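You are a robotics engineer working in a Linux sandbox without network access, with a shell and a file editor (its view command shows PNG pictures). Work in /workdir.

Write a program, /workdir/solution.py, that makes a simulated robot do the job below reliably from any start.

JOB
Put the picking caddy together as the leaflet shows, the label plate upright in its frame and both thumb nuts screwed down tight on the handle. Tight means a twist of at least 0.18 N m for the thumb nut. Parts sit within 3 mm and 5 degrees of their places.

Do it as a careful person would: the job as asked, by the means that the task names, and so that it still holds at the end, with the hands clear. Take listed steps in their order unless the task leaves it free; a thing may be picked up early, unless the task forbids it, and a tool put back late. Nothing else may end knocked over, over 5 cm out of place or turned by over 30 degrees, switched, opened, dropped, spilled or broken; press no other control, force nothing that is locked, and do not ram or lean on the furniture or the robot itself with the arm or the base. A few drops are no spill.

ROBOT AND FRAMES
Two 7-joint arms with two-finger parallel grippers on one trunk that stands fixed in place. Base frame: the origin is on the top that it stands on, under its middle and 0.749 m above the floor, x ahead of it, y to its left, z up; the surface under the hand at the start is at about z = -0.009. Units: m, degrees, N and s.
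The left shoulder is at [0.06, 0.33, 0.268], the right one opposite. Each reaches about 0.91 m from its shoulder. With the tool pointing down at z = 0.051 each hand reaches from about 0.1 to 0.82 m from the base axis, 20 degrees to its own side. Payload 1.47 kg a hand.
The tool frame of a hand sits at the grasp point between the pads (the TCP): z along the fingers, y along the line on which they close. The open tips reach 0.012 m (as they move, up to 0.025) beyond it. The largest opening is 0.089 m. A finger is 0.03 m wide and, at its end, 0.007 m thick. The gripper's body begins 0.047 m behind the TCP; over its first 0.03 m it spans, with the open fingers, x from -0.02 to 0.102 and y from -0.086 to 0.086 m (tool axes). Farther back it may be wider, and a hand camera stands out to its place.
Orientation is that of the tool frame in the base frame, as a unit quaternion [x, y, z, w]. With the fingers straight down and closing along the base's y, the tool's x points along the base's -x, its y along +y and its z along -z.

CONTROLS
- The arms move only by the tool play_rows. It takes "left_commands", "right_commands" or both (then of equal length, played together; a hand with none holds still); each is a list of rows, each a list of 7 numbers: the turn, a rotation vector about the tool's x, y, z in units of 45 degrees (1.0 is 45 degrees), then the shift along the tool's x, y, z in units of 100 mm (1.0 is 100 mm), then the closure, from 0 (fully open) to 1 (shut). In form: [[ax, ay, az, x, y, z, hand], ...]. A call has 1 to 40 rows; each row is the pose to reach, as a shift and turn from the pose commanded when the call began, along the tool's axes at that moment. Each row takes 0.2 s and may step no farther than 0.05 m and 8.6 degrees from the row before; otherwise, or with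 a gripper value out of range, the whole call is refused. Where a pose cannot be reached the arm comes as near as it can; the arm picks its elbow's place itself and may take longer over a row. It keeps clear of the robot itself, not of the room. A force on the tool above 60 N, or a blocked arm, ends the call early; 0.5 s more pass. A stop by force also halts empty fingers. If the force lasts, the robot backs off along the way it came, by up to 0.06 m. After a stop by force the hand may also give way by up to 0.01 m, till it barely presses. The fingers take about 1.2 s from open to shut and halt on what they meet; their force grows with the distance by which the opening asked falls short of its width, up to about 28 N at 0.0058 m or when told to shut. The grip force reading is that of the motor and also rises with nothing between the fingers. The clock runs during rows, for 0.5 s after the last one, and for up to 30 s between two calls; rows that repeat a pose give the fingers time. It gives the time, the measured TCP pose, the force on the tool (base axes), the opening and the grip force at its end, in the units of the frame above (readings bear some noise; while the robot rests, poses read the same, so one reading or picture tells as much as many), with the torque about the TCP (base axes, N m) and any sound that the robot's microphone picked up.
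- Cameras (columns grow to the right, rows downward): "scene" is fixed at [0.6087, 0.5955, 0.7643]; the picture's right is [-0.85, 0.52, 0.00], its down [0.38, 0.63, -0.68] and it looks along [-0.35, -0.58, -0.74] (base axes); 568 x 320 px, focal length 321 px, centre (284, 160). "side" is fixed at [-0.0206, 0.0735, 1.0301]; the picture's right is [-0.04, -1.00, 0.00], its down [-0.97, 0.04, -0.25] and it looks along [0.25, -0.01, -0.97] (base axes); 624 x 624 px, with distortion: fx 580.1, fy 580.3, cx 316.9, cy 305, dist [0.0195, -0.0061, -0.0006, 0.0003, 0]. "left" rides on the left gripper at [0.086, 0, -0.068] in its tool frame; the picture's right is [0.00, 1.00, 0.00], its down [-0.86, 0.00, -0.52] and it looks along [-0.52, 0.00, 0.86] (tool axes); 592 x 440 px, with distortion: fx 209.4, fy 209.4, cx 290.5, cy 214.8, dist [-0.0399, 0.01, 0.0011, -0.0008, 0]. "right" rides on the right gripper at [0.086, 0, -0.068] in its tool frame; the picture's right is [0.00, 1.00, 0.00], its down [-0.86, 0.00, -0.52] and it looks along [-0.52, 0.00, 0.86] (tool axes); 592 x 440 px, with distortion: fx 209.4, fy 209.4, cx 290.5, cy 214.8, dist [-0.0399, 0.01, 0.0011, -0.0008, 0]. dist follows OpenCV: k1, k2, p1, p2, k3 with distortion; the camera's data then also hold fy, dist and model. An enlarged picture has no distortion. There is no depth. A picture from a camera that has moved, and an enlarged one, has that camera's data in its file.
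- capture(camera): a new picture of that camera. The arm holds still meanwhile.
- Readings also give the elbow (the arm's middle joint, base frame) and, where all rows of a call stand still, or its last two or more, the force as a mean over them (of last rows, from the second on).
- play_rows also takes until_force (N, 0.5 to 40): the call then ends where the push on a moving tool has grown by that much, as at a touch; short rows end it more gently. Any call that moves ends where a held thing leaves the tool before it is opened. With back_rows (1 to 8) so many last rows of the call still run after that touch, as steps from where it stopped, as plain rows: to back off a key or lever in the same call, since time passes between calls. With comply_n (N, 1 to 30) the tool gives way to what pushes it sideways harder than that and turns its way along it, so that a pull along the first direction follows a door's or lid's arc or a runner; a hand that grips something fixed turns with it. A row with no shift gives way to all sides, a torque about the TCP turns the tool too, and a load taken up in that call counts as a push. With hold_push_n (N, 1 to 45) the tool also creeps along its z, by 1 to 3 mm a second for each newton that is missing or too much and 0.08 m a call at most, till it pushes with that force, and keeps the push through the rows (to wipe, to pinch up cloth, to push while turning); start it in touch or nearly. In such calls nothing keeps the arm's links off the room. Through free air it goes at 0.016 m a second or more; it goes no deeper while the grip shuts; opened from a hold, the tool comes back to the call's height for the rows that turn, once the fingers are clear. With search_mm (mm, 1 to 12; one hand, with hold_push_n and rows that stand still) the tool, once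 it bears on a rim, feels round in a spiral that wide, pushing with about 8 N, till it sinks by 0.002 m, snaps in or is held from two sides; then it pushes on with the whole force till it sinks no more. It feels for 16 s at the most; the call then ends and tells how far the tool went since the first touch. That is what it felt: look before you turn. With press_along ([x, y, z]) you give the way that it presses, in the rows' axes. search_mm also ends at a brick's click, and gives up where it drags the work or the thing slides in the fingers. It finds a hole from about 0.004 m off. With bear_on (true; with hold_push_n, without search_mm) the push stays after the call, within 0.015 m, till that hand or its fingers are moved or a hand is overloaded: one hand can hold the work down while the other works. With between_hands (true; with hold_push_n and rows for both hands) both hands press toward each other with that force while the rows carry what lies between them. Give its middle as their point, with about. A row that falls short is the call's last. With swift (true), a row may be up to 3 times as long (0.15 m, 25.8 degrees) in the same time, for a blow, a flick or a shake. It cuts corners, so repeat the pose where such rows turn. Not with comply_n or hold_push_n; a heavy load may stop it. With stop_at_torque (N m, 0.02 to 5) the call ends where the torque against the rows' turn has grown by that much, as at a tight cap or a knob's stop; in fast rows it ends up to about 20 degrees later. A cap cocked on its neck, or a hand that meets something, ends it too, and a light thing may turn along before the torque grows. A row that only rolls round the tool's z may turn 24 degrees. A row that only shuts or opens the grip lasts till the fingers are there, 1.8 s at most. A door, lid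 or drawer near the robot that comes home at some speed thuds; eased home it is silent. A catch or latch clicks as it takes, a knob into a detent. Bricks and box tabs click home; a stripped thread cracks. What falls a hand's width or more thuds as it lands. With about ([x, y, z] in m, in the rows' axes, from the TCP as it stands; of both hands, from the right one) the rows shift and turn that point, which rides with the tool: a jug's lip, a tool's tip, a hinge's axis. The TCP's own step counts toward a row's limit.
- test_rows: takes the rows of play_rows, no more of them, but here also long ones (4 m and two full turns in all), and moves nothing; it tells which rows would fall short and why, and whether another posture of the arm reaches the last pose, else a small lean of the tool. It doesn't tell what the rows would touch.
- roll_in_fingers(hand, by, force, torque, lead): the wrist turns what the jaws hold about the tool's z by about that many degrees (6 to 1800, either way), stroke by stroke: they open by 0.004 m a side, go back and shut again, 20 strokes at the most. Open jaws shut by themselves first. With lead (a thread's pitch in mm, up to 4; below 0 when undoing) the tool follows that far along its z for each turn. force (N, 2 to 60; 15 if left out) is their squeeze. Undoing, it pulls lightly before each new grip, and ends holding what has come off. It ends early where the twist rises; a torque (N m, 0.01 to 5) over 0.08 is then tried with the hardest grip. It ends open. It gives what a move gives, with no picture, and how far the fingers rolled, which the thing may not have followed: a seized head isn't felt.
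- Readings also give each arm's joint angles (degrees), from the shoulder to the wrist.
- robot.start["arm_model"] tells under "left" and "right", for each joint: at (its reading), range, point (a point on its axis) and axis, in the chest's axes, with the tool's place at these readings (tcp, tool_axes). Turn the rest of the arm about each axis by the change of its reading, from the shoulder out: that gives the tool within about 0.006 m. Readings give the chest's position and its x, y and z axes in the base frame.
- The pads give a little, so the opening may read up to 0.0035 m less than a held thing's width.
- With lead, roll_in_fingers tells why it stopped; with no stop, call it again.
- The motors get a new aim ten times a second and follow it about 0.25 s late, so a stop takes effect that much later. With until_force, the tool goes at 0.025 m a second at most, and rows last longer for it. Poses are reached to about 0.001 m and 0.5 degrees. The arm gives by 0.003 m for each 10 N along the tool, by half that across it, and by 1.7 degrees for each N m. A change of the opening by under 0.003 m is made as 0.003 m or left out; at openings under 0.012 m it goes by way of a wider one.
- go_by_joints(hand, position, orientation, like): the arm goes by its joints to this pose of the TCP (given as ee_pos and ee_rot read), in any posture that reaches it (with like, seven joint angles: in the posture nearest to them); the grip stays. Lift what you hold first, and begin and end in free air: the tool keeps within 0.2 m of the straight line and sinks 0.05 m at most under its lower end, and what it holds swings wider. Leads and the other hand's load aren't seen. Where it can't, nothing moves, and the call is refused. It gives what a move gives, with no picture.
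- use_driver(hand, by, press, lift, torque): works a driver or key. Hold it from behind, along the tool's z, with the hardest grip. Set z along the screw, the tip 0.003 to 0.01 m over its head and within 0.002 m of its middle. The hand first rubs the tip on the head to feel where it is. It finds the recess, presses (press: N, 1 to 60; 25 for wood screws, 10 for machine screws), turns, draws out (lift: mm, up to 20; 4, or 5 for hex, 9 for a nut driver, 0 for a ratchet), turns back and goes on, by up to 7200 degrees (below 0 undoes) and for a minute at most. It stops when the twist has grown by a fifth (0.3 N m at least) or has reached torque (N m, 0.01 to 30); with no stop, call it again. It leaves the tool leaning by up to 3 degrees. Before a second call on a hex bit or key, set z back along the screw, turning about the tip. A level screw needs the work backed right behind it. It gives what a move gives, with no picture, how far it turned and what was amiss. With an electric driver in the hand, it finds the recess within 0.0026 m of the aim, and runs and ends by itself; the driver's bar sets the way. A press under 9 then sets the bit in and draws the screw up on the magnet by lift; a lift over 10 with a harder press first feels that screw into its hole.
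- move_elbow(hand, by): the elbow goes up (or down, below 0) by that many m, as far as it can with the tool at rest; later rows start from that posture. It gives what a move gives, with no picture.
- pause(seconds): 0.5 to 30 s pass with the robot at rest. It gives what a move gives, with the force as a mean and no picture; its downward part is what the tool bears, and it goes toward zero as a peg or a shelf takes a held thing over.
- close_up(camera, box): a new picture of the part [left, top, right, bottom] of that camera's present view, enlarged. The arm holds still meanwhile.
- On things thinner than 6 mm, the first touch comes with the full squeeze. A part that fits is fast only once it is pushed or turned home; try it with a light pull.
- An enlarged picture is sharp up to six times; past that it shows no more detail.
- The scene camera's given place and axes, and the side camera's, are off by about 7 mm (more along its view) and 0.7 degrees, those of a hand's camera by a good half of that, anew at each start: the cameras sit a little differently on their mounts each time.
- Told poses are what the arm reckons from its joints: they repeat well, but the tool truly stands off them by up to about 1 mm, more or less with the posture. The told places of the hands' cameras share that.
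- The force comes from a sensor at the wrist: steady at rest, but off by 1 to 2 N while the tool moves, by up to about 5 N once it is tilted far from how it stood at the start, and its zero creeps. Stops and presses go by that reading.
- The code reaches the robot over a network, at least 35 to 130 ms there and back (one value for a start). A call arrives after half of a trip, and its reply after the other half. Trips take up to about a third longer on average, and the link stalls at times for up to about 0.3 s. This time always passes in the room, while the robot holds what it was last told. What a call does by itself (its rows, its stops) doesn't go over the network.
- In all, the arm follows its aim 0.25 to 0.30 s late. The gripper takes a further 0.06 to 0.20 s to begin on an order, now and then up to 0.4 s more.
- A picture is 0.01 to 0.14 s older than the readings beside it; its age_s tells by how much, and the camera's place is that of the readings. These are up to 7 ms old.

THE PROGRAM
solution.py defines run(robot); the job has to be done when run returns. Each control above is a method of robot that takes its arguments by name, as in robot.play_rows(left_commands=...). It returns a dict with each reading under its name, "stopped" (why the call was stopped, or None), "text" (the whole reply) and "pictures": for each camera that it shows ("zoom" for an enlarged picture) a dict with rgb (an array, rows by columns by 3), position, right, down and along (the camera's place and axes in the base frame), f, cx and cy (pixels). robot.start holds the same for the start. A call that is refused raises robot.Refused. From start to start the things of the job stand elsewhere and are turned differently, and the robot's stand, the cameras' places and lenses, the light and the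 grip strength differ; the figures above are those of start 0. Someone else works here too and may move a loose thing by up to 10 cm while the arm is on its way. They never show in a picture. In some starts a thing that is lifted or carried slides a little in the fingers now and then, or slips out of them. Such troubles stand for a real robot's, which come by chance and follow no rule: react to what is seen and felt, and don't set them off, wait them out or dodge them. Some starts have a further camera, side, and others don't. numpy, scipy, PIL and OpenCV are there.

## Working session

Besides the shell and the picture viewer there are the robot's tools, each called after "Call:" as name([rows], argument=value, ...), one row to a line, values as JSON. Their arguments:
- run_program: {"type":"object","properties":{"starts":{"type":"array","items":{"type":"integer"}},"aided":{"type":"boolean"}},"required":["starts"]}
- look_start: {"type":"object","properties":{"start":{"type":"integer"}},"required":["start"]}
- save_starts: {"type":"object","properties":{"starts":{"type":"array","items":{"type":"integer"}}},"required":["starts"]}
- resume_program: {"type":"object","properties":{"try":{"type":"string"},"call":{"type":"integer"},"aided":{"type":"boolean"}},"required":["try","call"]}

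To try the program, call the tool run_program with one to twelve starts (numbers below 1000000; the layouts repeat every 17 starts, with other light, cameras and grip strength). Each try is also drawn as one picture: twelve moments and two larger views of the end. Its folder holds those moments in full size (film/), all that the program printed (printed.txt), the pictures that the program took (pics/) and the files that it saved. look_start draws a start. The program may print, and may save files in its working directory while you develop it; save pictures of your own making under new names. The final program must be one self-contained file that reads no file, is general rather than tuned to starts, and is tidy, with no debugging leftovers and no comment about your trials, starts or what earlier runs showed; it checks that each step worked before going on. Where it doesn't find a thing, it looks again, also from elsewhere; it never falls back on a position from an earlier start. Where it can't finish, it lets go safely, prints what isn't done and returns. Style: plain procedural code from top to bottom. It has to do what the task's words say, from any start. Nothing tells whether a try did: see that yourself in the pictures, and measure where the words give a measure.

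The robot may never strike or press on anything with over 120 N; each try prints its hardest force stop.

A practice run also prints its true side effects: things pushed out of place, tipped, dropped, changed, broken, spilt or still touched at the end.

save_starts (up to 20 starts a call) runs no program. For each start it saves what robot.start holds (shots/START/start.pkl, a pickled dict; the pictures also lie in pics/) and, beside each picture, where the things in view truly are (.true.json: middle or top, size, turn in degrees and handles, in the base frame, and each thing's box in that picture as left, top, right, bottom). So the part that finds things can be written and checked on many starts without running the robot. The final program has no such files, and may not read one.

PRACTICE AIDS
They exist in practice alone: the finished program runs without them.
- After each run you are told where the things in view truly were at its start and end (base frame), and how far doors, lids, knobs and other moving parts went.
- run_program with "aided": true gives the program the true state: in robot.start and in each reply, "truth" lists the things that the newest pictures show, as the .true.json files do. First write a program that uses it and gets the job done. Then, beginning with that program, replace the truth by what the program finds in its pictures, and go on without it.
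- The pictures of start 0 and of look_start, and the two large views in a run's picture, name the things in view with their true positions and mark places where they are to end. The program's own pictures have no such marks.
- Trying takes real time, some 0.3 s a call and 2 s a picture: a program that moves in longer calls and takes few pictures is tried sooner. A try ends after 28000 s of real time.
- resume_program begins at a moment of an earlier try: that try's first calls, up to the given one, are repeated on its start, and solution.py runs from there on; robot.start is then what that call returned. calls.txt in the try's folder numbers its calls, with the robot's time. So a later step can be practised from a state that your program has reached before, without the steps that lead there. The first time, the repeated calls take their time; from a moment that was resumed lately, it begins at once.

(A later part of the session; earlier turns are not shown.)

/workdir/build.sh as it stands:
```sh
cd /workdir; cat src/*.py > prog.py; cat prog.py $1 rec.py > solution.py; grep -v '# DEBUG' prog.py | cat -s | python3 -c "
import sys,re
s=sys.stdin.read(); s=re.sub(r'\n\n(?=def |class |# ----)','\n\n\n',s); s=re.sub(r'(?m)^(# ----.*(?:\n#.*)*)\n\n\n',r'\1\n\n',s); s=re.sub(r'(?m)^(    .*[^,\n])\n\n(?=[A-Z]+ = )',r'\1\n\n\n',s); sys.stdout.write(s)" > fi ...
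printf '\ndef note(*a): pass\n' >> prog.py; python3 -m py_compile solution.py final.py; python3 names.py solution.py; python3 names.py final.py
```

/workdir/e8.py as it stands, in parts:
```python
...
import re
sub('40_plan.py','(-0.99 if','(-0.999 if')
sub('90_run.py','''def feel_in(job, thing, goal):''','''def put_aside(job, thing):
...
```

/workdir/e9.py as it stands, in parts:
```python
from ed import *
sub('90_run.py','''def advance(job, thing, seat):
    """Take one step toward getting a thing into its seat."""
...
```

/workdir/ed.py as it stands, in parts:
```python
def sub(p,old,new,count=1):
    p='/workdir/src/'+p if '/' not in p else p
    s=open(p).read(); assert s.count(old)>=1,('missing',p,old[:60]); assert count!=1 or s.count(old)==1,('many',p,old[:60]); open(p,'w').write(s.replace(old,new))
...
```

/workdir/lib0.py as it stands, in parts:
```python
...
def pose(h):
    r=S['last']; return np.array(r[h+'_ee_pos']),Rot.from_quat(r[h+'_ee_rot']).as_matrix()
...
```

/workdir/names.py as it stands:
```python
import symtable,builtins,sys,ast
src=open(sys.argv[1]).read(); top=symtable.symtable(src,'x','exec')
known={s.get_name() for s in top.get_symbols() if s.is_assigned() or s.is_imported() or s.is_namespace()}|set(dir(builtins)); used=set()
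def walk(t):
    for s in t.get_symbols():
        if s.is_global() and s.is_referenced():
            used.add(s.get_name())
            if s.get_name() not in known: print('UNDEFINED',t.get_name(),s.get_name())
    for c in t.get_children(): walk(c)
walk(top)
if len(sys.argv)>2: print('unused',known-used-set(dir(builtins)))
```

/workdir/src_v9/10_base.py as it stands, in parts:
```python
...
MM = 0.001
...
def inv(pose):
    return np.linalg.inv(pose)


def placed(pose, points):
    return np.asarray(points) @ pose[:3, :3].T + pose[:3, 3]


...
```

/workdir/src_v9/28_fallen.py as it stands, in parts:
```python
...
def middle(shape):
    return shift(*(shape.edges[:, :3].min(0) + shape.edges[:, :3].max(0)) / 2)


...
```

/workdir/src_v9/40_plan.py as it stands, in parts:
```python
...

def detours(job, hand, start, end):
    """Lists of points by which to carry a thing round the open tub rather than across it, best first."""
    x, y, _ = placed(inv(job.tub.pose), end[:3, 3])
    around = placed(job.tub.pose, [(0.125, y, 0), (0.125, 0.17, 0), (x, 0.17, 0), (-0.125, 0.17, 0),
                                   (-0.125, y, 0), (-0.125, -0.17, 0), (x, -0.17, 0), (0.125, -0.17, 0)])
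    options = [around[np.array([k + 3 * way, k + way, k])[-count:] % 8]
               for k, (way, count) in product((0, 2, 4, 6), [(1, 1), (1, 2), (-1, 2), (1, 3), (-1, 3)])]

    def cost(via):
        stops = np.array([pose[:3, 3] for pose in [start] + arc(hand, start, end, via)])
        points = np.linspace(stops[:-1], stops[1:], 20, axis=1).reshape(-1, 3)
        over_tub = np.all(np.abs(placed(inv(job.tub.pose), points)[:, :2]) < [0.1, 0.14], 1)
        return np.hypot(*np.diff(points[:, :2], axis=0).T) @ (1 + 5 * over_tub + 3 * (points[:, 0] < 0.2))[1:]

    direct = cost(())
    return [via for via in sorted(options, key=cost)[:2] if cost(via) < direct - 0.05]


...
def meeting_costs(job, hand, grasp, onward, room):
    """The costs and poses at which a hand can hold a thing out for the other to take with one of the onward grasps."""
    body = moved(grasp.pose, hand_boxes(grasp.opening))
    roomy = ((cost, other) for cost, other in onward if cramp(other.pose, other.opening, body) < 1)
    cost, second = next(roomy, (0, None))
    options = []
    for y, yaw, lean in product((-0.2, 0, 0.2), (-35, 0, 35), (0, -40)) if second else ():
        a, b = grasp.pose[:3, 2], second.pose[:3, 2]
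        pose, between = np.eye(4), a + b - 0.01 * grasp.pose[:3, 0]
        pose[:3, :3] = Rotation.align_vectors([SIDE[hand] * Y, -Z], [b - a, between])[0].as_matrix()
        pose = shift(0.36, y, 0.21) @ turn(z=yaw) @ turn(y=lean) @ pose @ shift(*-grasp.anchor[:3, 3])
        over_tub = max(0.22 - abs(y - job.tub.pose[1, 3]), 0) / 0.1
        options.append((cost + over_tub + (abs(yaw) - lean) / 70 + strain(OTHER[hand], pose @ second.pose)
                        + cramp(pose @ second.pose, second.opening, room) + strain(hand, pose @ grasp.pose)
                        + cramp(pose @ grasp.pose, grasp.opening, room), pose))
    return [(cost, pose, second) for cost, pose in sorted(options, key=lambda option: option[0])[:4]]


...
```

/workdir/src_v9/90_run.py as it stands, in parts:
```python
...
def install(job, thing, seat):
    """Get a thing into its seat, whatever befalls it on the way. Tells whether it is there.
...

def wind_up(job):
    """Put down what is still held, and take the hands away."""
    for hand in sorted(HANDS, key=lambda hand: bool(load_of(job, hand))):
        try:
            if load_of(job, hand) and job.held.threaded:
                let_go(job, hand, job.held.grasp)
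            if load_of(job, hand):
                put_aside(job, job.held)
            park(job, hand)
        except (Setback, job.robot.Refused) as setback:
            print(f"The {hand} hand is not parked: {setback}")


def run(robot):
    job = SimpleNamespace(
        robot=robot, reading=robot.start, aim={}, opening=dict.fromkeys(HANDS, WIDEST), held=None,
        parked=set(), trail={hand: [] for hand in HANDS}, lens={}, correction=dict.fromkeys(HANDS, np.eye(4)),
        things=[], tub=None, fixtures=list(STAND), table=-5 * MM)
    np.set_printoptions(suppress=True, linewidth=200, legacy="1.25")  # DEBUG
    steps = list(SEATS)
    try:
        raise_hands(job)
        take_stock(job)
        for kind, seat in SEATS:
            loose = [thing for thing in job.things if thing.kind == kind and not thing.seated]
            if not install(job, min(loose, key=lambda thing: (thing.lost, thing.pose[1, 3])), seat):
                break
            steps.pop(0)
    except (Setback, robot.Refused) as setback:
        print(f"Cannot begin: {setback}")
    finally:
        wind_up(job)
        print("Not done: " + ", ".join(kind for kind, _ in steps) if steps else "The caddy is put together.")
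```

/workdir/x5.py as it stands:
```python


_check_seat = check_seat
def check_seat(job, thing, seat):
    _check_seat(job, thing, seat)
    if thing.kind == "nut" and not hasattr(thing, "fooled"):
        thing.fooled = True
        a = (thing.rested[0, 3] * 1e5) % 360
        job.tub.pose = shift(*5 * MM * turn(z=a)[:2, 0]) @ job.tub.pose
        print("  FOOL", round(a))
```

```bash
cd /workdir && cat > e10.py <<'EOF'
from ed import *
sub('90_run.py', '''def wind_up(job):''', '''def fill(job, kind, seat):
    """Get one of the loose things of a kind into a seat. One that is hard to get at waits for the others to go."""
    loose = [thing for thing in job.things if thing.kind == kind and not thing.seated]
    for thing in sorted(loose, key=lambda thing: (thing.lost, len(thing.tried), thing.pose[1, 3])):
        if install(job, thing, seat):
            return True
        if thing.hand or thing.lost or over_tub(job, (thing.pose @ middle(thing.shape))[:3, 3]):
            break
    return False


def wind_up(job):''')
sub('90_run.py', '''            loose = [thing for thing in job.things if thing.kind == kind and not thing.seated]
            if not install(job, min(loose, key=lambda thing: (thing.lost, thing.pose[1, 3])), seat):
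''', '''            if not fill(job, kind, seat):
''')
sub('40_plan.py', '''def detours(job, hand, start, end):''', '''def over_tub(job, points, margin=0.0):
    return np.all(np.abs(placed(inv(job.tub.pose), points)[..., :2]) - margin < [0.08, 0.12], -1)


def detours(job, hand, start, end):''')
sub('40_plan.py', '''        over_tub = np.all(np.abs(placed(inv(job.tub.pose), points)[:, :2]) < [0.1, 0.14], 1)
        return np.hypot(*np.diff(points[:, :2], axis=0).T) @ (1 + 5 * over_tub + 3 * (points[:, 0] < 0.2))[1:]
''', '''        weights = 1 + 5 * over_tub(job, points, 20 * MM) + 3 * (points[:, 0] < 0.2)
        return np.hypot(*np.diff(points[:, :2], axis=0).T) @ weights[1:]
''')
sub('40_plan.py', '''        over_tub = max(0.22 - abs(y - job.tub.pose[1, 3]), 0) / 0.1
        options.append((cost + over_tub + ''', '''        near_tub = max(0.22 - abs(y - job.tub.pose[1, 3]), 0) / 0.1
        options.append((cost + near_tub + ''')
EOF
python3 e10.py && sh build.sh x5.py && grep -n over_tub src/*
```

```text
src/40_plan.py:37:def over_tub(job, points, margin=0.0):
src/40_plan.py:52:        weights = 1 + 5 * over_tub(job, points, 20 * MM) + 3 * (points[:, 0] < 0.2)
src/90_run.py:289:        if thing.hand or thing.lost or over_tub(job, (thing.pose @ middle(thing.shape))[:3, 3]):
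```

Call:
run_program(starts=[1], aided=true)

```text
start 1: the program ran to its end; ended at 1220 s after 699 calls; force stops 0; side effects: none; picture: runs/040_start1/film.png
truly, at the start (base frame, m): long partition middle [0.375, -0.181, 0.029], turned -89.0 degrees; short divider middle [0.321, 0.438, 0.028], turned 1.0 degrees; short divider middle [0.322, 0.388, 0.028], turned 1.0 degrees; short divider middle [0.323, 0.338, 0.028], turned 1.0 degrees; short divider middle [0.324, 0.288, 0.028], turned 1.0 degrees; label plate middle [0.213, 0.34, 0.021], turned -89.0 degrees; carry handle middle [0.27, -0.206, 0.023], turned -83.0 degrees; thumb nut middle [0.13, 0.018, -0.001], turned 30.0 degrees; thumb nut middle [0.095, -0.193, -0.001], turned 72.0 degrees; leaflet middle [0.5, 0.15, 0.123], turned -89.0 degrees; caddy tub middle [0.265, 0.091, 0.036], turned -89.0 degrees
truly, at the end (base frame, m): long partition middle [0.27, 0.091, 0.028], turned -89.0 degrees; short divider middle [0.23, 0.131, 0.027], turned 2.0 degrees; short divider middle [0.308, 0.134, 0.027], turned 2.0 degrees; short divider middle [0.232, 0.047, 0.027], turned 2.0 degrees; short divider middle [0.31, 0.049, 0.027], turned 2.0 degrees; label plate middle [0.188, 0.088, 0.05], turned 91.0 degrees; carry handle middle [0.269, 0.091, 0.094], turned -88.0 degrees; thumb nut middle [0.267, 0.2, 0.076], turned 72.0 degrees; thumb nut middle [0.272, -0.02, 0.076], turned 65.0 degrees
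[699] The caddy is put together.
```

```bash
cd /workdir && python3 tb.py 040 900
```

```text
== 040_start1 done 9 calls 699
  divi: 205@Lseat0 SLIPsv=(0.32,0.44,0.03)t1/0.70 248@Lseat0 SLIPsv=(0.32,0.44,0.03)t0/0.69 290@Lseat1 DONE
  labe: 328@Lseat6 SLIPsv=(0.35,0.48,-0.01)t90/0.58 371@Lhand15p 395@Rseat1f DONE
```

```bash
cd /workdir && cat > x6.py <<'EOF'

_plan_carry, _push = plan_carry, push
def blocked(job, thing):
    same = [t for t in job.things if t.kind == thing.kind]
    if not any(hasattr(t, "stuck") for t in same): thing.stuck = True
    return hasattr(thing, "stuck") and sum(t.seated for t in same) < min(len(same) - 1, 2)
def plan_carry(job, thing, seat):
    return None if blocked(job, thing) else _plan_carry(job, thing, seat)
def push(job, thing):
    return False if blocked(job, thing) else _push(job, thing)
EOF
sh build.sh x6.py
```

```text
(no output)
```

Call:
run_program(starts=[2,9], aided=true)

```text
start 2: the program ran to its end; ended at 1040 s after 525 calls; force stops 0; side effects: none; picture: runs/041_start2/film.png
truly, at the start (base frame, m): long partition middle [0.406, 0.0, 0.029], turned -96.0 degrees; short divider middle [0.431, 0.621, 0.028], turned -6.0 degrees; short divider middle [0.425, 0.571, 0.028], turned -6.0 degrees; short divider middle [0.42, 0.522, 0.028], turned -6.0 degrees; short divider middle [0.415, 0.472, 0.028], turned -6.0 degrees; label plate middle [0.311, 0.538, 0.021], turned -96.0 degrees; carry handle middle [0.195, -0.114, 0.023], turned 21.0 degrees; thumb nut middle [0.488, 0.043, -0.001], turned 23.0 degrees; thumb nut middle [0.583, 0.007, -0.001], turned -76.0 degrees; caddy tub middle [0.331, 0.285, 0.036], turned -96.0 degrees; leaflet middle [0.614, 0.359, 0.124],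 turned -98.0 degrees
truly, at the end (base frame, m): long partition middle [0.336, 0.283, 0.028], turned -96.0 degrees; short divider middle [0.3, 0.329, 0.027], turned -6.0 degrees; short divider middle [0.293, 0.245, 0.027], turned -6.0 degrees; short divider middle [0.371, 0.237, 0.027], turned -6.0 degrees; short divider middle [0.379, 0.321, 0.027], turned -6.0 degrees; label plate middle [0.254, 0.291, 0.05], turned 84.0 degrees; carry handle middle [0.337, 0.284, 0.095], turned -96.0 degrees; thumb nut middle [0.325, 0.174, 0.077], turned -25.0 degrees; thumb nut middle [0.347, 0.393, 0.077], turned -31.0 degrees
[525] The caddy is put together.

start 9: the program ran to its end; ended at 1218 s after 835 calls; force stops 0; side effects: none; picture: runs/041_start9/film.png
truly, at the start (base frame, m): long partition middle [0.355, -0.365, 0.035], turned -97.0 degrees; short divider middle [0.387, 0.255, 0.033], turned -7.0 degrees; short divider middle [0.381, 0.205, 0.033], turned -7.0 degrees; short divider middle [0.375, 0.156, 0.033], turned -7.0 degrees; short divider middle [0.37, 0.106, 0.033], turned -7.0 degrees; label plate middle [0.267, 0.173, 0.026], turned -97.0 degrees; carry handle middle [0.468, -0.438, 0.028], turned -100.0 degrees; thumb nut middle [0.118, -0.266, 0.004], turned -7.0 degrees; thumb nut middle [0.293, -0.315, 0.004], turned 172.0 degrees; leaflet middle [0.63, -0.074, 0.129], turned -107.0 degrees; caddy tub middle [0.284, -0.08, 0.041], turned -97.0 degrees
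truly, at the end (base frame, m): long partition middle [0.289, -0.082, 0.034], turned 84.0 degrees; short divider middle [0.253, -0.035, 0.032], turned -6.0 degrees; short divider middle [0.245, -0.119, 0.032], turned -6.0 degrees; short divider middle [0.324, -0.127, 0.032], turned -6.0 degrees; short divider middle [0.332, -0.044, 0.032], turned -6.0 degrees; label plate middle [0.206, -0.073, 0.055], turned -96.0 degrees; carry handle middle [0.289, -0.082, 0.1], turned 84.0 degrees; thumb nut middle [0.276, -0.191, 0.082], turned 58.0 degrees; thumb nut middle [0.3, 0.028, 0.082], turned 150.0 degrees
[835] The caddy is put together.
```

```bash
cd /workdir && python3 tb.py 041 900; grep -c "No hand" runs/041_start*/log.txt
```

```text
== 041_start2 done 9 calls 525
   [104] No hand can get at the divider.sv=(0.42,0.47,0.03)t0/0.66 [130] No hand can get at the divider. 134@Lseat0 DONE
   [160] No hand can get at the divider.sv=(0.42,0.47,0.03)t0/0.69 [186] No hand can get at the divider. 190@Lseat0 DONE
   [351] No hand can get at the nut.sv=(0.58,0.01,-0.00)t0/0.65 [376] No hand can get at the nut. 380@Lseat0 408@Lseat0 431@Lseat0 DONE
== 041_start9 done 9 calls 835
   [102] No hand can get at the divider.sv=(0.37,0.11,0.03)t0/0.54 [128] No hand can get at the divider. 132@Rseat0 DONE
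   [160] No hand can get at the divider.sv=(0.37,0.11,0.03)t0/0.49 [186] No hand can get at the divider. 190@Rseat0 DONE
   [357] No hand can get at the nut.sv=(0.29,-0.32,0.00)t1/0.63 [385] No hand can get at the nut. 522@NUDGEsv=(0.15,-0.30,0.00)t2/0.51 666@Rtable13 686@Rseat0 715@Rseat0 740@Lseat1 DONE
runs/041_start2/log.txt:6
runs/041_start9/log.txt:6
```

```bash
cd /workdir && sh build.sh && cp final.py solution.py && cp final.py final_v10.py && cp -r src src_v10 && wc solution.py && grep -n -i "debug\|truth\|open(\|note(\|pickle" solution.py; awk 'length>120' solution.py | wc -l; grep -n "print(" solution.py
```

```text
 1655 11292 83669 solution.py
0
1592:                print(f"The {thing.kind} is nowhere to be seen.")
1605:                print(f"No hand can get at the {thing.kind}.")
1610:            print(f"Setback with the {thing.kind}: {setback}")
1635:            print(f"The {hand} hand is not parked: {setback}")
1652:        print(f"Cannot begin: {setback}")
1655:        print("Not done: " + ", ".join(kind for kind, _ in steps) if steps else "The caddy is put together.")
```

Call:
run_program(starts=[81,82,83,84,85,86,87,88,89,90,91,92])

```text
start 81: the program ran to its end; ended at 1071 s after 529 calls; force stops 0; side effects: none; picture: runs/042_start81/film.png
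truly, at the start (base frame, m): long partition middle [0.423, -0.225, 0.03], turned -84.0 degrees; short divider middle [0.32, 0.388, 0.029], turned 6.0 degrees; short divider middle [0.325, 0.338, 0.029], turned 6.0 degrees; short divider middle [0.33, 0.289, 0.029], turned 6.0 degrees; short divider middle [0.335, 0.239, 0.029], turned 6.0 degrees; label plate middle [0.22, 0.282, 0.022], turned -84.0 degrees; carry handle middle [0.354, -0.272, 0.024], turned -101.0 degrees; thumb nut middle [0.169, -0.28, 0.0], turned -168.0 degrees; thumb nut middle [0.228, -0.226, 0.0], turned 64.0 degrees; leaflet middle [0.548, 0.201, 0.124], turned -70.0 degrees; caddy tub middle [0.292, 0.038, 0.037], turned -84.0 degrees
truly, at the end (base frame, m): long partition middle [0.295, 0.039, 0.029], turned -84.0 degrees; short divider middle [0.252, 0.076, 0.028], turned 5.0 degrees; short divider middle [0.331, 0.084, 0.028], turned 6.0 degrees; short divider middle [0.26, -0.007, 0.028], turned 5.0 degrees; short divider middle [0.339, 0.0, 0.028], turned 6.0 degrees; label plate middle [0.212, 0.031, 0.051], turned -84.0 degrees; carry handle middle [0.295, 0.038, 0.095], turned -85.0 degrees; thumb nut middle [0.306, -0.07, 0.077], turned -143.0 degrees; thumb nut middle [0.284, 0.149, 0.077], turned -12.0 degrees
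Setback with the nut: it is not where it was
The caddy is put together.

start 82: the program ran to its end; ended at 952 s after 473 calls; force stops 0; side effects: none; picture: runs/042_start82/film.png
truly, at the start (base frame, m): long partition middle [0.423, -0.251, 0.036], turned -83.0 degrees; short divider middle [0.309, 0.36, 0.034], turned 7.0 degrees; short divider middle [0.315, 0.31, 0.034], turned 7.0 degrees; short divider middle [0.321, 0.261, 0.034], turned 7.0 degrees; short divider middle [0.327, 0.211, 0.034], turned 7.0 degrees; label plate middle [0.211, 0.253, 0.027], turned -83.0 degrees; carry handle middle [0.322, -0.406, 0.029], turned 13.0 degrees; thumb nut middle [0.558, -0.265, 0.005], turned -39.0 degrees; thumb nut middle [0.28, -0.262, 0.005], turned 135.0 degrees; leaflet middle [0.582, 0.013, 0.13], turned -91.0 degrees; caddy tub middle [0.287, 0.01, 0.042], turned -83.0 degrees
truly, at the end (base frame, m): long partition middle [0.29, 0.009, 0.035], turned -83.0 degrees; short divider middle [0.245, 0.047, 0.033], turned 6.0 degrees; short divider middle [0.324, 0.056, 0.033], turned 7.0 degrees; short divider middle [0.256, -0.037, 0.033], turned 7.0 degrees; short divider middle [0.335, -0.028, 0.033], turned 8.0 degrees; label plate middle [0.208, 0.0, 0.056], turned -83.0 degrees; carry handle middle [0.29, 0.01, 0.101], turned 97.0 degrees; thumb nut middle [0.303, -0.099, 0.083], turned 34.0 degrees; thumb nut middle [0.277, 0.119, 0.083], turned -141.0 degrees
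Setback with the nut: it is not where it was
The caddy is put together.

start 83: the program ran to its end; ended at 921 s after 446 calls; force stops 0; side effects: none; picture: runs/042_start83/film.png
truly, at the start (base frame, m): long partition middle [0.378, -0.083, 0.032], turned -85.0 degrees; short divider middle [0.283, 0.531, 0.031], turned 5.0 degrees; short divider middle [0.288, 0.481, 0.031], turned 5.0 degrees; short divider middle [0.292, 0.431, 0.031], turned 5.0 degrees; short divider middle [0.296, 0.381, 0.031], turned 5.0 degrees; label plate middle [0.182, 0.426, 0.024], turned -85.0 degrees; carry handle middle [0.109, -0.12, 0.026], turned -83.0 degrees; thumb nut middle [0.116, 0.093, 0.002], turned 46.0 degrees; thumb nut middle [0.304, -0.044, 0.002], turned 77.0 degrees; leaflet middle [0.553, 0.154, 0.126], turned -81.0 degrees; caddy tub middle [0.25, 0.181, 0.039], turned -85.0 degrees
truly, at the end (base frame, m): long partition middle [0.255, 0.181, 0.031], turned -84.0 degrees; short divider middle [0.211, 0.219, 0.03], turned 6.0 degrees; short divider middle [0.289, 0.227, 0.03], turned 6.0 degrees; short divider middle [0.22, 0.135, 0.03], turned 6.0 degrees; short divider middle [0.298, 0.143, 0.03], turned 6.0 degrees; label plate middle [0.173, 0.173, 0.053], turned 96.0 degrees; carry handle middle [0.254, 0.182, 0.098], turned -84.0 degrees; thumb nut middle [0.243, 0.291, 0.08], turned -16.0 degrees; thumb nut middle [0.265, 0.072, 0.08], turned 76.0 degrees
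The caddy is put together.

start 84: the program ran to its end; ended at 905 s after 434 calls; force stops 0; side effects: none; picture: runs/042_start84/film.png
truly, at the start (base frame, m): long partition middle [0.424, -0.238, 0.033], turned -85.0 degrees; short divider middle [0.326, 0.375, 0.032], turned 5.0 degrees; short divider middle [0.331, 0.325, 0.032], turned 5.0 degrees; short divider middle [0.336, 0.276, 0.032], turned 5.0 degrees; short divider middle [0.34, 0.226, 0.032], turned 5.0 degrees; label plate middle [0.226, 0.27, 0.025], turned -85.0 degrees; carry handle middle [0.384, -0.253, 0.027], turned -86.0 degrees; thumb nut middle [0.128, -0.033, 0.003], turned -149.0 degrees; thumb nut middle [0.312, -0.224, 0.003], turned -121.0 degrees; caddy tub middle [0.295, 0.026, 0.04], turned -85.0 degrees; leaflet middle [0.615, 0.003, 0.127], turned -96.0 degrees
truly, at the end (base frame, m): long partition middle [0.299, 0.026, 0.032], turned -84.0 degrees; short divider middle [0.256, 0.063, 0.031], turned 6.0 degrees; short divider middle [0.334, 0.072, 0.031], turned 6.0 degrees; short divider middle [0.265, -0.02, 0.031], turned 6.0 degrees; short divider middle [0.343, -0.012, 0.031], turned 6.0 degrees; label plate middle [0.217, 0.016, 0.054], turned -84.0 degrees; carry handle middle [0.299, 0.025, 0.099], turned -84.0 degrees; thumb nut middle [0.287, 0.135, 0.081], turned 77.0 degrees; thumb nut middle [0.31, -0.084, 0.081], turned -109.0 degrees
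The caddy is put together.

start 85: the program ran to its end; ended at 896 s after 434 calls; force stops 0; side effects: none; picture: runs/042_start85/film.png
truly, at the start (base frame, m): long partition middle [0.381, -0.175, 0.029], turned -87.0 degrees; short divider middle [0.314, 0.443, 0.028], turned 3.0 degrees; short divider middle [0.316, 0.393, 0.028], turned 3.0 degrees; short divider middle [0.318, 0.343, 0.028], turned 3.0 degrees; short divider middle [0.32, 0.293, 0.028], turned 3.0 degrees; label plate middle [0.208, 0.343, 0.021], turned -87.0 degrees; carry handle middle [0.149, -0.164, 0.023], turned -161.0 degrees; thumb nut middle [0.281, -0.274, -0.001], turned -33.0 degrees; thumb nut middle [0.516, -0.151, -0.001], turned -4.0 degrees; leaflet middle [0.565, 0.199, 0.123], turned -72.0 degrees; caddy tub middle [0.265, 0.095, 0.036], turned -87.0 degrees
truly, at the end (base frame, m): long partition middle [0.269, 0.095, 0.028], turned -88.0 degrees; short divider middle [0.228, 0.136, 0.027], turned 2.0 degrees; short divider middle [0.307, 0.139, 0.027], turned 2.0 degrees; short divider middle [0.231, 0.052, 0.027], turned 2.0 degrees; short divider middle [0.31, 0.055, 0.027], turned 2.0 degrees; label plate middle [0.187, 0.092, 0.05], turned 92.0 degrees; carry handle middle [0.27, 0.095, 0.095], turned 92.0 degrees; thumb nut middle [0.273, -0.014, 0.077], turned -64.0 degrees; thumb nut middle [0.265, 0.205, 0.077], turned 26.0 degrees
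The caddy is put together.

start 86: the program ran to its end; ended at 1103 s after 654 calls; force stops 0; side effects: none; picture: runs/042_start86/film.png
truly, at the start (base frame, m): long partition middle [0.375, -0.181, 0.029], turned -89.0 degrees; short divider middle [0.321, 0.438, 0.028], turned 1.0 degrees; short divider middle [0.322, 0.388, 0.028], turned 1.0 degrees; short divider middle [0.323, 0.338, 0.028], turned 1.0 degrees; short divider middle [0.324, 0.288, 0.028], turned 1.0 degrees; label plate middle [0.213, 0.34, 0.021], turned -89.0 degrees; carry handle middle [0.27, -0.206, 0.023], turned -83.0 degrees; thumb nut middle [0.13, 0.018, -0.001], turned 30.0 degrees; thumb nut middle [0.095, -0.193, -0.001], turned 72.0 degrees; leaflet middle [0.5, 0.15, 0.123], turned -89.0 degrees; caddy tub middle [0.265, 0.091, 0.036], turned -89.0 degrees
truly, at the end (base frame, m): long partition middle [0.27, 0.091, 0.028], turned -89.0 degrees; short divider middle [0.23, 0.132, 0.027], turned 1.0 degrees; short divider middle [0.308, 0.134, 0.027], turned 2.0 degrees; short divider middle [0.232, 0.048, 0.027], turned 1.0 degrees; short divider middle [0.311, 0.05, 0.027], turned 2.0 degrees; label plate middle [0.187, 0.089, 0.05], turned 91.0 degrees; carry handle middle [0.27, 0.091, 0.094], turned -88.0 degrees; thumb nut middle [0.267, 0.201, 0.076], turned -66.0 degrees; thumb nut middle [0.272, -0.019, 0.076], turned 25.0 degrees
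Setback with the label: the fingers did not get it
Setback with the nut: it is not where it was
The caddy is put together.

start 87: the program ran to its end; ended at 885 s after 433 calls; force stops 0; side effects: none; picture: runs/042_start87/film.png
truly, at the start (base frame, m): long partition middle [0.406, 0.0, 0.029], turned -96.0 degrees; short divider middle [0.431, 0.621, 0.028], turned -6.0 degrees; short divider middle [0.425, 0.571, 0.028], turned -6.0 degrees; short divider middle [0.42, 0.522, 0.028], turned -6.0 degrees; short divider middle [0.415, 0.472, 0.028], turned -6.0 degrees; label plate middle [0.311, 0.538, 0.021], turned -96.0 degrees; carry handle middle [0.195, -0.114, 0.023], turned 21.0 degrees; thumb nut middle [0.488, 0.043, -0.001], turned 23.0 degrees; thumb nut middle [0.583, 0.007, -0.001], turned -76.0 degrees; leaflet middle [0.614, 0.359, 0.124], turned -98.0 degrees; caddy tub middle [0.331, 0.285, 0.036], turned -96.0 degrees
truly, at the end (base frame, m): long partition middle [0.335, 0.284, 0.028], turned -96.0 degrees; short divider middle [0.3, 0.33, 0.027], turned -6.0 degrees; short divider middle [0.378, 0.322, 0.027], turned -6.0 degrees; short divider middle [0.291, 0.246, 0.027], turned -6.0 degrees; short divider middle [0.37, 0.238, 0.027], turned -6.0 degrees; label plate middle [0.253, 0.292, 0.05], turned 84.0 degrees; carry handle middle [0.335, 0.283, 0.095], turned -96.0 degrees; thumb nut middle [0.346, 0.393, 0.077], turned 63.0 degrees; thumb nut middle [0.323, 0.174, 0.077], turned -116.0 degrees
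The caddy is put together.

start 88: the program ran to its end; ended at 915 s after 520 calls; force stops 0; side effects: none; picture: runs/042_start88/film.png
truly, at the start (base frame, m): long partition middle [0.372, -0.123, 0.031], turned -93.0 degrees; short divider middle [0.364, 0.498, 0.03], turned -3.0 degrees; short divider middle [0.361, 0.448, 0.03], turned -3.0 degrees; short divider middle [0.359, 0.398, 0.03], turned -3.0 degrees; short divider middle [0.356, 0.348, 0.03], turned -3.0 degrees; label plate middle [0.249, 0.409, 0.023], turned -93.0 degrees; carry handle middle [0.192, -0.012, 0.025], turned 170.0 degrees; thumb nut middle [0.423, 0.195, 0.001], turned 19.0 degrees; thumb nut middle [0.127, -0.205, 0.001], turned -101.0 degrees; leaflet middle [0.599, 0.186, 0.125], turned -106.0 degrees; caddy tub middle [0.283, 0.157, 0.038], turned -93.0 degrees
truly, at the end (base frame, m): long partition middle [0.286, 0.157, 0.03], turned -93.0 degrees; short divider middle [0.248, 0.2, 0.029], turned -3.0 degrees; short divider middle [0.327, 0.196, 0.029], turned -3.0 degrees; short divider middle [0.244, 0.117, 0.029], turned -3.0 degrees; short divider middle [0.323, 0.112, 0.029], turned -3.0 degrees; label plate middle [0.204, 0.16, 0.052], turned 87.0 degrees; carry handle middle [0.286, 0.156, 0.097], turned 87.0 degrees; thumb nut middle [0.292, 0.266, 0.079], turned -30.0 degrees; thumb nut middle [0.28, 0.047, 0.079], turned -118.0 degrees
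The caddy is put together.

start 89: the program ran to its end; ended at 934 s after 450 calls; force stops 0; side effects: none; picture: runs/042_start89/film.png
truly, at the start (base frame, m): long partition middle [0.333, -0.226, 0.033], turned -96.0 degrees; short divider middle [0.358, 0.395, 0.031], turned -6.0 degrees; short divider middle [0.353, 0.345, 0.031], turned -6.0 degrees; short divider middle [0.348, 0.296, 0.031], turned -6.0 degrees; short divider middle [0.342, 0.246, 0.031], turned -6.0 degrees; label plate middle [0.239, 0.312, 0.024], turned -96.0 degrees; carry handle middle [0.043, -0.174, 0.026], turned 170.0 degrees; thumb nut middle [0.13, 0.114, 0.002], turned 0.0 degrees; thumb nut middle [0.398, -0.196, 0.002], turned 155.0 degrees; leaflet middle [0.593, -0.036, 0.127], turned -89.0 degrees; caddy tub middle [0.259, 0.059, 0.039], turned -96.0 degrees
truly, at the end (base frame, m): long partition middle [0.263, 0.057, 0.032], turned -95.0 degrees; short divider middle [0.227, 0.103, 0.03], turned -6.0 degrees; short divider middle [0.306, 0.096, 0.03], turned -5.0 degrees; short divider middle [0.22, 0.019, 0.03], turned -6.0 degrees; short divider middle [0.299, 0.012, 0.03], turned -5.0 degrees; label plate middle [0.181, 0.065, 0.053], turned -95.0 degrees; carry handle middle [0.263, 0.059, 0.098], turned -95.0 degrees; thumb nut middle [0.273, 0.168, 0.08], turned -70.0 degrees; thumb nut middle [0.252, -0.052, 0.08], turned 155.0 degrees
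The caddy is put together.

start 90: the program ran to its end; ended at 1076 s after 517 calls; force stops 0; side effects: none; picture: runs/042_start90/film.png
truly, at the start (base frame, m): long partition middle [0.404, -0.186, 0.034], turned -87.0 degrees; short divider middle [0.334, 0.432, 0.033], turned 3.0 degrees; short divider middle [0.337, 0.382, 0.033], turned 3.0 degrees; short divider middle [0.339, 0.332, 0.033], turned 3.0 degrees; short divider middle [0.342, 0.282, 0.033], turned 3.0 degrees; label plate middle [0.229, 0.332, 0.026], turned -87.0 degrees; carry handle middle [0.308, -0.246, 0.028], turned -72.0 degrees; thumb nut middle [0.099, -0.229, 0.004], turned 19.0 degrees; thumb nut middle [0.145, -0.082, 0.004], turned 146.0 degrees; leaflet middle [0.609, 0.068, 0.128], turned -71.0 degrees; caddy tub middle [0.287, 0.084, 0.041], turned -87.0 degrees
truly, at the end (base frame, m): long partition middle [0.292, 0.084, 0.033], turned -87.0 degrees; short divider middle [0.251, 0.124, 0.032], turned 3.0 degrees; short divider middle [0.33, 0.128, 0.032], turned 3.0 degrees; short divider middle [0.256, 0.04, 0.032], turned 3.0 degrees; short divider middle [0.334, 0.044, 0.032], turned 3.0 degrees; label plate middle [0.21, 0.079, 0.055], turned -87.0 degrees; carry handle middle [0.292, 0.085, 0.1], turned -87.0 degrees; thumb nut middle [0.297, -0.026, 0.082], turned -20.0 degrees; thumb nut middle [0.286, 0.194, 0.082], turned 72.0 degrees
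Setback with the nut: it is not where it was
The caddy is put together.

start 91: the program ran to its end; ended at 1033 s after 489 calls; force stops 0; side effects: none; picture: runs/042_start91/film.png
truly, at the start (base frame, m): long partition middle [0.353, -0.503, 0.029], turned -90.0 degrees; short divider middle [0.313, 0.117, 0.028], turned 0.0 degrees; short divider middle [0.313, 0.067, 0.028], turned 0.0 degrees; short divider middle [0.313, 0.017, 0.028], turned 0.0 degrees; short divider middle [0.313, -0.033, 0.028], turned 0.0 degrees; label plate middle [0.203, 0.022, 0.021], turned -90.0 degrees; carry handle middle [0.046, -0.544, 0.023], turned -128.0 degrees; thumb nut middle [0.394, -0.233, -0.001], turned 80.0 degrees; thumb nut middle [0.262, -0.474, -0.001], turned 30.0 degrees; leaflet middle [0.57, -0.165, 0.123], turned -77.0 degrees; caddy tub middle [0.249, -0.228, 0.036], turned -90.0 degrees
truly, at the end (base frame, m): long partition middle [0.254, -0.229, 0.028], turned 90.0 degrees; short divider middle [0.214, -0.187, 0.027], turned 1.0 degrees; short divider middle [0.293, -0.186, 0.027], turned 0.0 degrees; short divider middle [0.215, -0.272, 0.027], turned 1.0 degrees; short divider middle [0.294, -0.271, 0.027], turned 0.0 degrees; label plate middle [0.171, -0.23, 0.05], turned -90.0 degrees; carry handle middle [0.254, -0.229, 0.095], turned 90.0 degrees; thumb nut middle [0.253, -0.119, 0.077], turned 114.0 degrees; thumb nut middle [0.254, -0.339, 0.077], turned 27.0 degrees
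Setback with the nut: the fingers did not get it
Setback with the nut: it is not where it was
The caddy is put together.

start 92: the program ran to its end; ended at 1020 s after 510 calls; force stops 0; side effects: none; picture: runs/042_start92/film.png
truly, at the start (base frame, m): long partition middle [0.352, -0.106, 0.034], turned -94.0 degrees; short divider middle [0.357, 0.515, 0.033], turned -4.0 degrees; short divider middle [0.353, 0.465, 0.033], turned -4.0 degrees; short divider middle [0.35, 0.415, 0.033], turned -4.0 degrees; short divider middle [0.346, 0.365, 0.033], turned -4.0 degrees; label plate middle [0.24, 0.428, 0.026], turned -94.0 degrees; carry handle middle [0.165, -0.21, 0.028], turned 150.0 degrees; thumb nut middle [0.316, -0.013, 0.004], turned -92.0 degrees; thumb nut middle [0.146, -0.038, 0.004], turned -170.0 degrees; leaflet middle [0.572, 0.146, 0.128], turned -98.0 degrees; caddy tub middle [0.268, 0.176, 0.041], turned -94.0 degrees
truly, at the end (base frame, m): long partition middle [0.273, 0.176, 0.033], turned -94.0 degrees; short divider middle [0.236, 0.22, 0.032], turned -4.0 degrees; short divider middle [0.315, 0.215, 0.032], turned -3.0 degrees; short divider middle [0.231, 0.137, 0.032], turned -4.0 degrees; short divider middle [0.31, 0.131, 0.032], turned -4.0 degrees; label plate middle [0.191, 0.181, 0.055], turned 86.0 degrees; carry handle middle [0.273, 0.176, 0.1], turned 86.0 degrees; thumb nut middle [0.28, 0.286, 0.082], turned 160.0 degrees; thumb nut middle [0.265, 0.066, 0.082], turned 113.0 degrees
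Setback with the nut: it is not where it was
The caddy is put together.
```

```bash
cd /workdir && grep -c "not where it was" runs/033_*/printed.txt | tr '\n' ' '; echo; for r in 030 031 032; do grep -h "not where it was" runs/${r}_*/log.txt | cut -c1-60 | tr '\n' ';'; echo; done; ls runs/042_start81; ls runs/042_start81/pics | wc -l; sed -n 1,5p runs/042_start81/calls.txt | cut -c1-300; sed -n 330,345p runs/042_start81/calls.txt | cut -c1-200
```

```text
runs/033_start69/printed.txt:0 runs/033_start70/printed.txt:0 runs/033_start71/printed.txt:0 runs/033_start72/printed.txt:0 runs/033_start73/printed.txt:0 runs/033_start74/printed.txt:0 runs/033_start75/printed.txt:0 runs/033_start76/printed.txt:0 runs/033_start77/printed.txt:0 runs/033_start78/printed.txt:0 runs/033_start79/printed.txt:0 runs/033_start80/printed.txt:0 


[799] Setback with the handle: it is not where it was;[906] Setback with the nut: it is not where it was;
calls.txt
film
film.png
pics
printed.txt
solution.py
276
1 2.7 s play_rows
2 2.8 s test_rows
3 9.9 s play_rows
4 11.0 s move_elbow
5 13.5 s play_rows
330 444.6 s close_up
331 446.1 s play_rows
332 449.3 s play_rows
333 451.4 s play_rows
334 452.4 s play_rows
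335 453.5 s move_elbow
336 453.7 s test_rows
337 455.9 s play_rows
338 459.7 s play_rows
339 463.3 s play_rows
340 464.9 s play_rows
341 466.4 s play_rows
342 467.2 s test_rows
343 467.5 s test_rows
344 467.6 s test_rows
345 467.8 s test_rows
```

View /workdir/runs/042_start91/film.png

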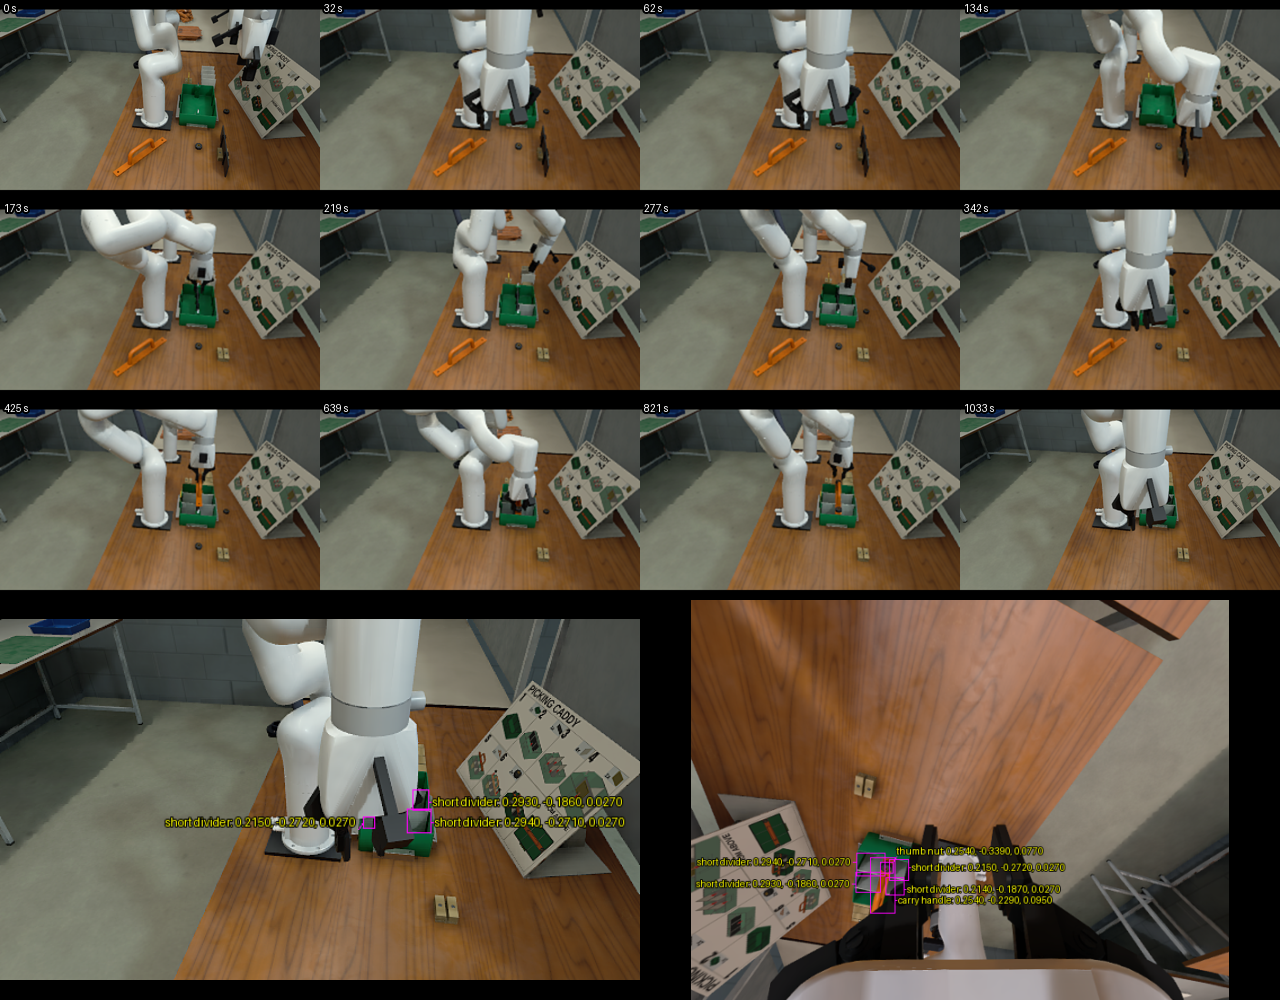

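```bash
cd /workdir && cat > seq.py <<'EOF'
import sys,re
run=sys.argv[1]; lo=int(sys.argv[2]) if len(sys.argv)>2 else 0; hi=int(sys.argv[3]) if len(sys.argv)>3 else 9999
ab={'play_rows':'p','test_rows':'t','close_up':'Z','capture':'C','move_elbow':'e','roll_in_fingers':'R'}
s=''
for l in open(f'runs/{run}/calls.txt'):
    w=l.split()
    n=int(w[0])
    if lo<=n<=hi:
        if n%10==0: s+=f' {n}:'
        s+=ab.get(w[3],'?')
print(run,s)
EOF
for s in 81 82 86 90 91 92; do python3 seq.py 042_start$s 290; done; ls runs/042_start91/pics | tail -70 | tr '\n' ' '
```

```text
042_start81  290:Zppttttttp 300:ptttpttttt 310:ttttttpttt 320:pttttppZtp 330:Zppppetppp 340:ppttttppZt 350:pZpppptpZZ 360:pppZtpZptt 370:ttpZtpZppp 380:RRRppZtpZp 390:ttttpZtpZp 400:ppRppZtpZp 410:tpettttppp 420:ZtttpZptpp 430:ptpZtpZtpZ 440:tpZetpZtpZ 450:tpZtpZtpet 460:tttppZtpZp 470:ppptpZZppp 480:ZtpZpttttp 490:ZtpZpppRRR 500:ppZtpZpttt 510:tpZtpZpppR 520:ppZtpZptpe
042_start82  290:tpZZpptttt 300:ppZtpZpppp 310:tpZZppppZt 320:pZpttttpZt 330:pZpppRRRpp 340:ZtpZpttttp 350:ZtpZpppRpp 360:ZtpZpttttp 370:pZtpZppptp 380:ZtpZtpZtpZ 390:etpZtpZtpZ 400:tpZpttttpp 410:ZtpZpppptp 420:ZZpppZtpZp 430:ttttpZtpZp 440:ppRRRppZtp 450:ZpttttpZtp 460:ZpppRppZtp 470:Zptp
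042_start86  290:ppppetpZZZ 300:ZZZZZpppZZ 310:tpZZptpept 320:tttttttttt 330:tttttttttt 340:tttttttttt 350:ppetttettt 360:tpettttppZ 370:tpZpppetpZ 380:tpZtpZtpZt 390:pZtpZtppZt 400:pZtpeettet 410:ettpeptttt 420:tttttttttt 430:tttttttttt 440:ttpettpett 450:ttttpettpe 460:tttttttttp 470:pZtpZppppt 480:ppppptpett 490:ttpppZtpZp 500:pppetpZZpp 510:ppZtpZpttt 520:tpZtpZpppR 530:RRppZtpZpt 540:tttpZtpZpp 550:pRppZtpZpt 560:tttppZtpZp 570:ppptpppppt 580:tttppZtpZp 590:ppptpZZppp 600:pZtpZptptt 610:ttppZtpZpp 620:pRRRppZtpZ 630:pttttpZtpZ 640:pppRppZtpZ 650:ptppe
042_start90  290:ppZZtpZZpt 300:pepttttppZ 310:tpZpppptpp 320:ppptpptttt 330:ppZtpZpppp 340:tpZZppppZt 350:pZpttttpZt 360:pZpppRRRpp 370:ZtpZpttttp 380:ZtpZpppRpp 390:ZtpZptpttt 400:tppZtpZppp 410:etpZtpZtpZ 420:tpZetpZtpZ 430:tpZtppZtpe 440:ttttppZttt 450:pZpppptpZZ 460:ppppZtpZpt 470:tttpZtpZpp 480:pRRRppZtpZ 490:ptpepttttp 500:ZtpZpppRpp 510:ZtpZptpp
042_start91  290:pZZppttttp 300:pZtpZppppp 310:ttttppZtpZ 320:ppptpZtpZt 330:pZtpZtpZtp 340:ZtpZtpZptt 350:ttppZtpZpp 360:pptpZZpppZ 370:tpZpettttp 380:ZtpZpppRRR 390:ppZtpZpttt 400:tpZtpZpppR 410:ppZtpZpttt 420:tppZtpZppp 430:ptpZZppppZ 440:tpZpttttpZ 450:tpZpppRRRp 460:pZtpZpettt 470:tpZtpZpppR 480:ppZtpZptpe
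042_start92  290:tttpZZpppp 300:tpZZZZZppp 310:ZZtpZZpptt 320:ttppZtpZpp 330:pptpZZpppp 340:ZtpZpttttp 350:ZtpZpppRRR 360:ppZtpZptpp 370:ttttpZtpZp 380:ppRppZtpZp 390:ttttppZtpZ 400:ppptpZtpZt 410:pZtpZetpZt 420:pZtpZtpZpe 430:ttttppZtpZ 440:pppptttttt 450:pZZppppZtp 460:Zptppetttt 470:pZtpZpppRR 480:RppZtpZpet 490:tttpZtpZpp 500:pRppZtpZpt 510:p
364_zoom.json 364_zoom.png 367_zoom.json 367_zoom.png 371_zoom.json 371_zoom.png 374_zoom.json 374_zoom.png 377_zoom.json 377_zoom.png 380_zoom.json 380_zoom.png 384_zoom.json 384_zoom.png 392_zoom.json 392_zoom.png 395_zoom.json 395_zoom.png 402_zoom.json 402_zoom.png 403_zoom.json 403_zoom.png 408_zoom.json 408_zoom.png 411_zoom.json 411_zoom.png 419_zoom.json 419_zoom.png 422_zoom.json 422_zoom.png 434_zoom.json 434_zoom.png 437_zoom.json 437_zoom.png 444_zoom.json 444_zoom.png 447_zoom.json 447_zoom.png 454_zoom.json 454_zoom.png 457_zoom.json 457_zoom.png 466_zoom.json 466_zoom.png 469_zoom.json 469_zoom.png 476_zoom.json 476_zoom.png 477_zoom.json 477_zoom.png 482_zoom.json 482_zoom.png 485_zoom.json 485_zoom.png 493_zoom.json 493_zoom.png 496_zoom.json 496_zoom.png 507_zoom.json 507_zoom.png 510_zoom.json 510_zoom.png 518_zoom.json 518_zoom.png 521_zoom.json 521_zoom.png 529_zoom.json 529_zoom.png 532_zoom.json 532_zoom.png 
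```

```bash
cd /workdir && cat > zp.py <<'EOF'
import sys,os,glob
from PIL import Image, ImageDraw
def zooms(run):
    calls=[int(l.split()[0]) for l in open(f'runs/{run}/calls.txt') if l.split()[3]=='close_up']
    files=sorted(glob.glob(f'runs/{run}/pics/*_zoom.png'),key=lambda f:int(os.path.basename(f).split('_')[0]))
    assert len(calls)==len(files),(len(calls),len(files))
    return dict(zip(calls,files))
ims=[]
for a in sys.argv[1:]:
    run,cs=a.split(':'); z=zooms(run)
    for c in cs.split(','):
        im=Image.open(z[int(c)]).convert('RGB').resize((400,300)); ImageDraw.Draw(im).text((4,4),f'{run} {c}',fill=(255,255,0)); ims.append(im)
W=4; M=Image.new('RGB',(400*W,300*((len(ims)+W-1)//W)))
for k,im in enumerate(ims): M.paste(im,(400*(k%W),300*(k//W)))
M.save('v.png')
EOF
python3 zp.py 042_start81:420,425 042_start82:371,374 042_start90:403,406 042_start92:396,399 042_start91:301,304,316,319 042_start86:565,568,369,372
```

```text
(no output)
```

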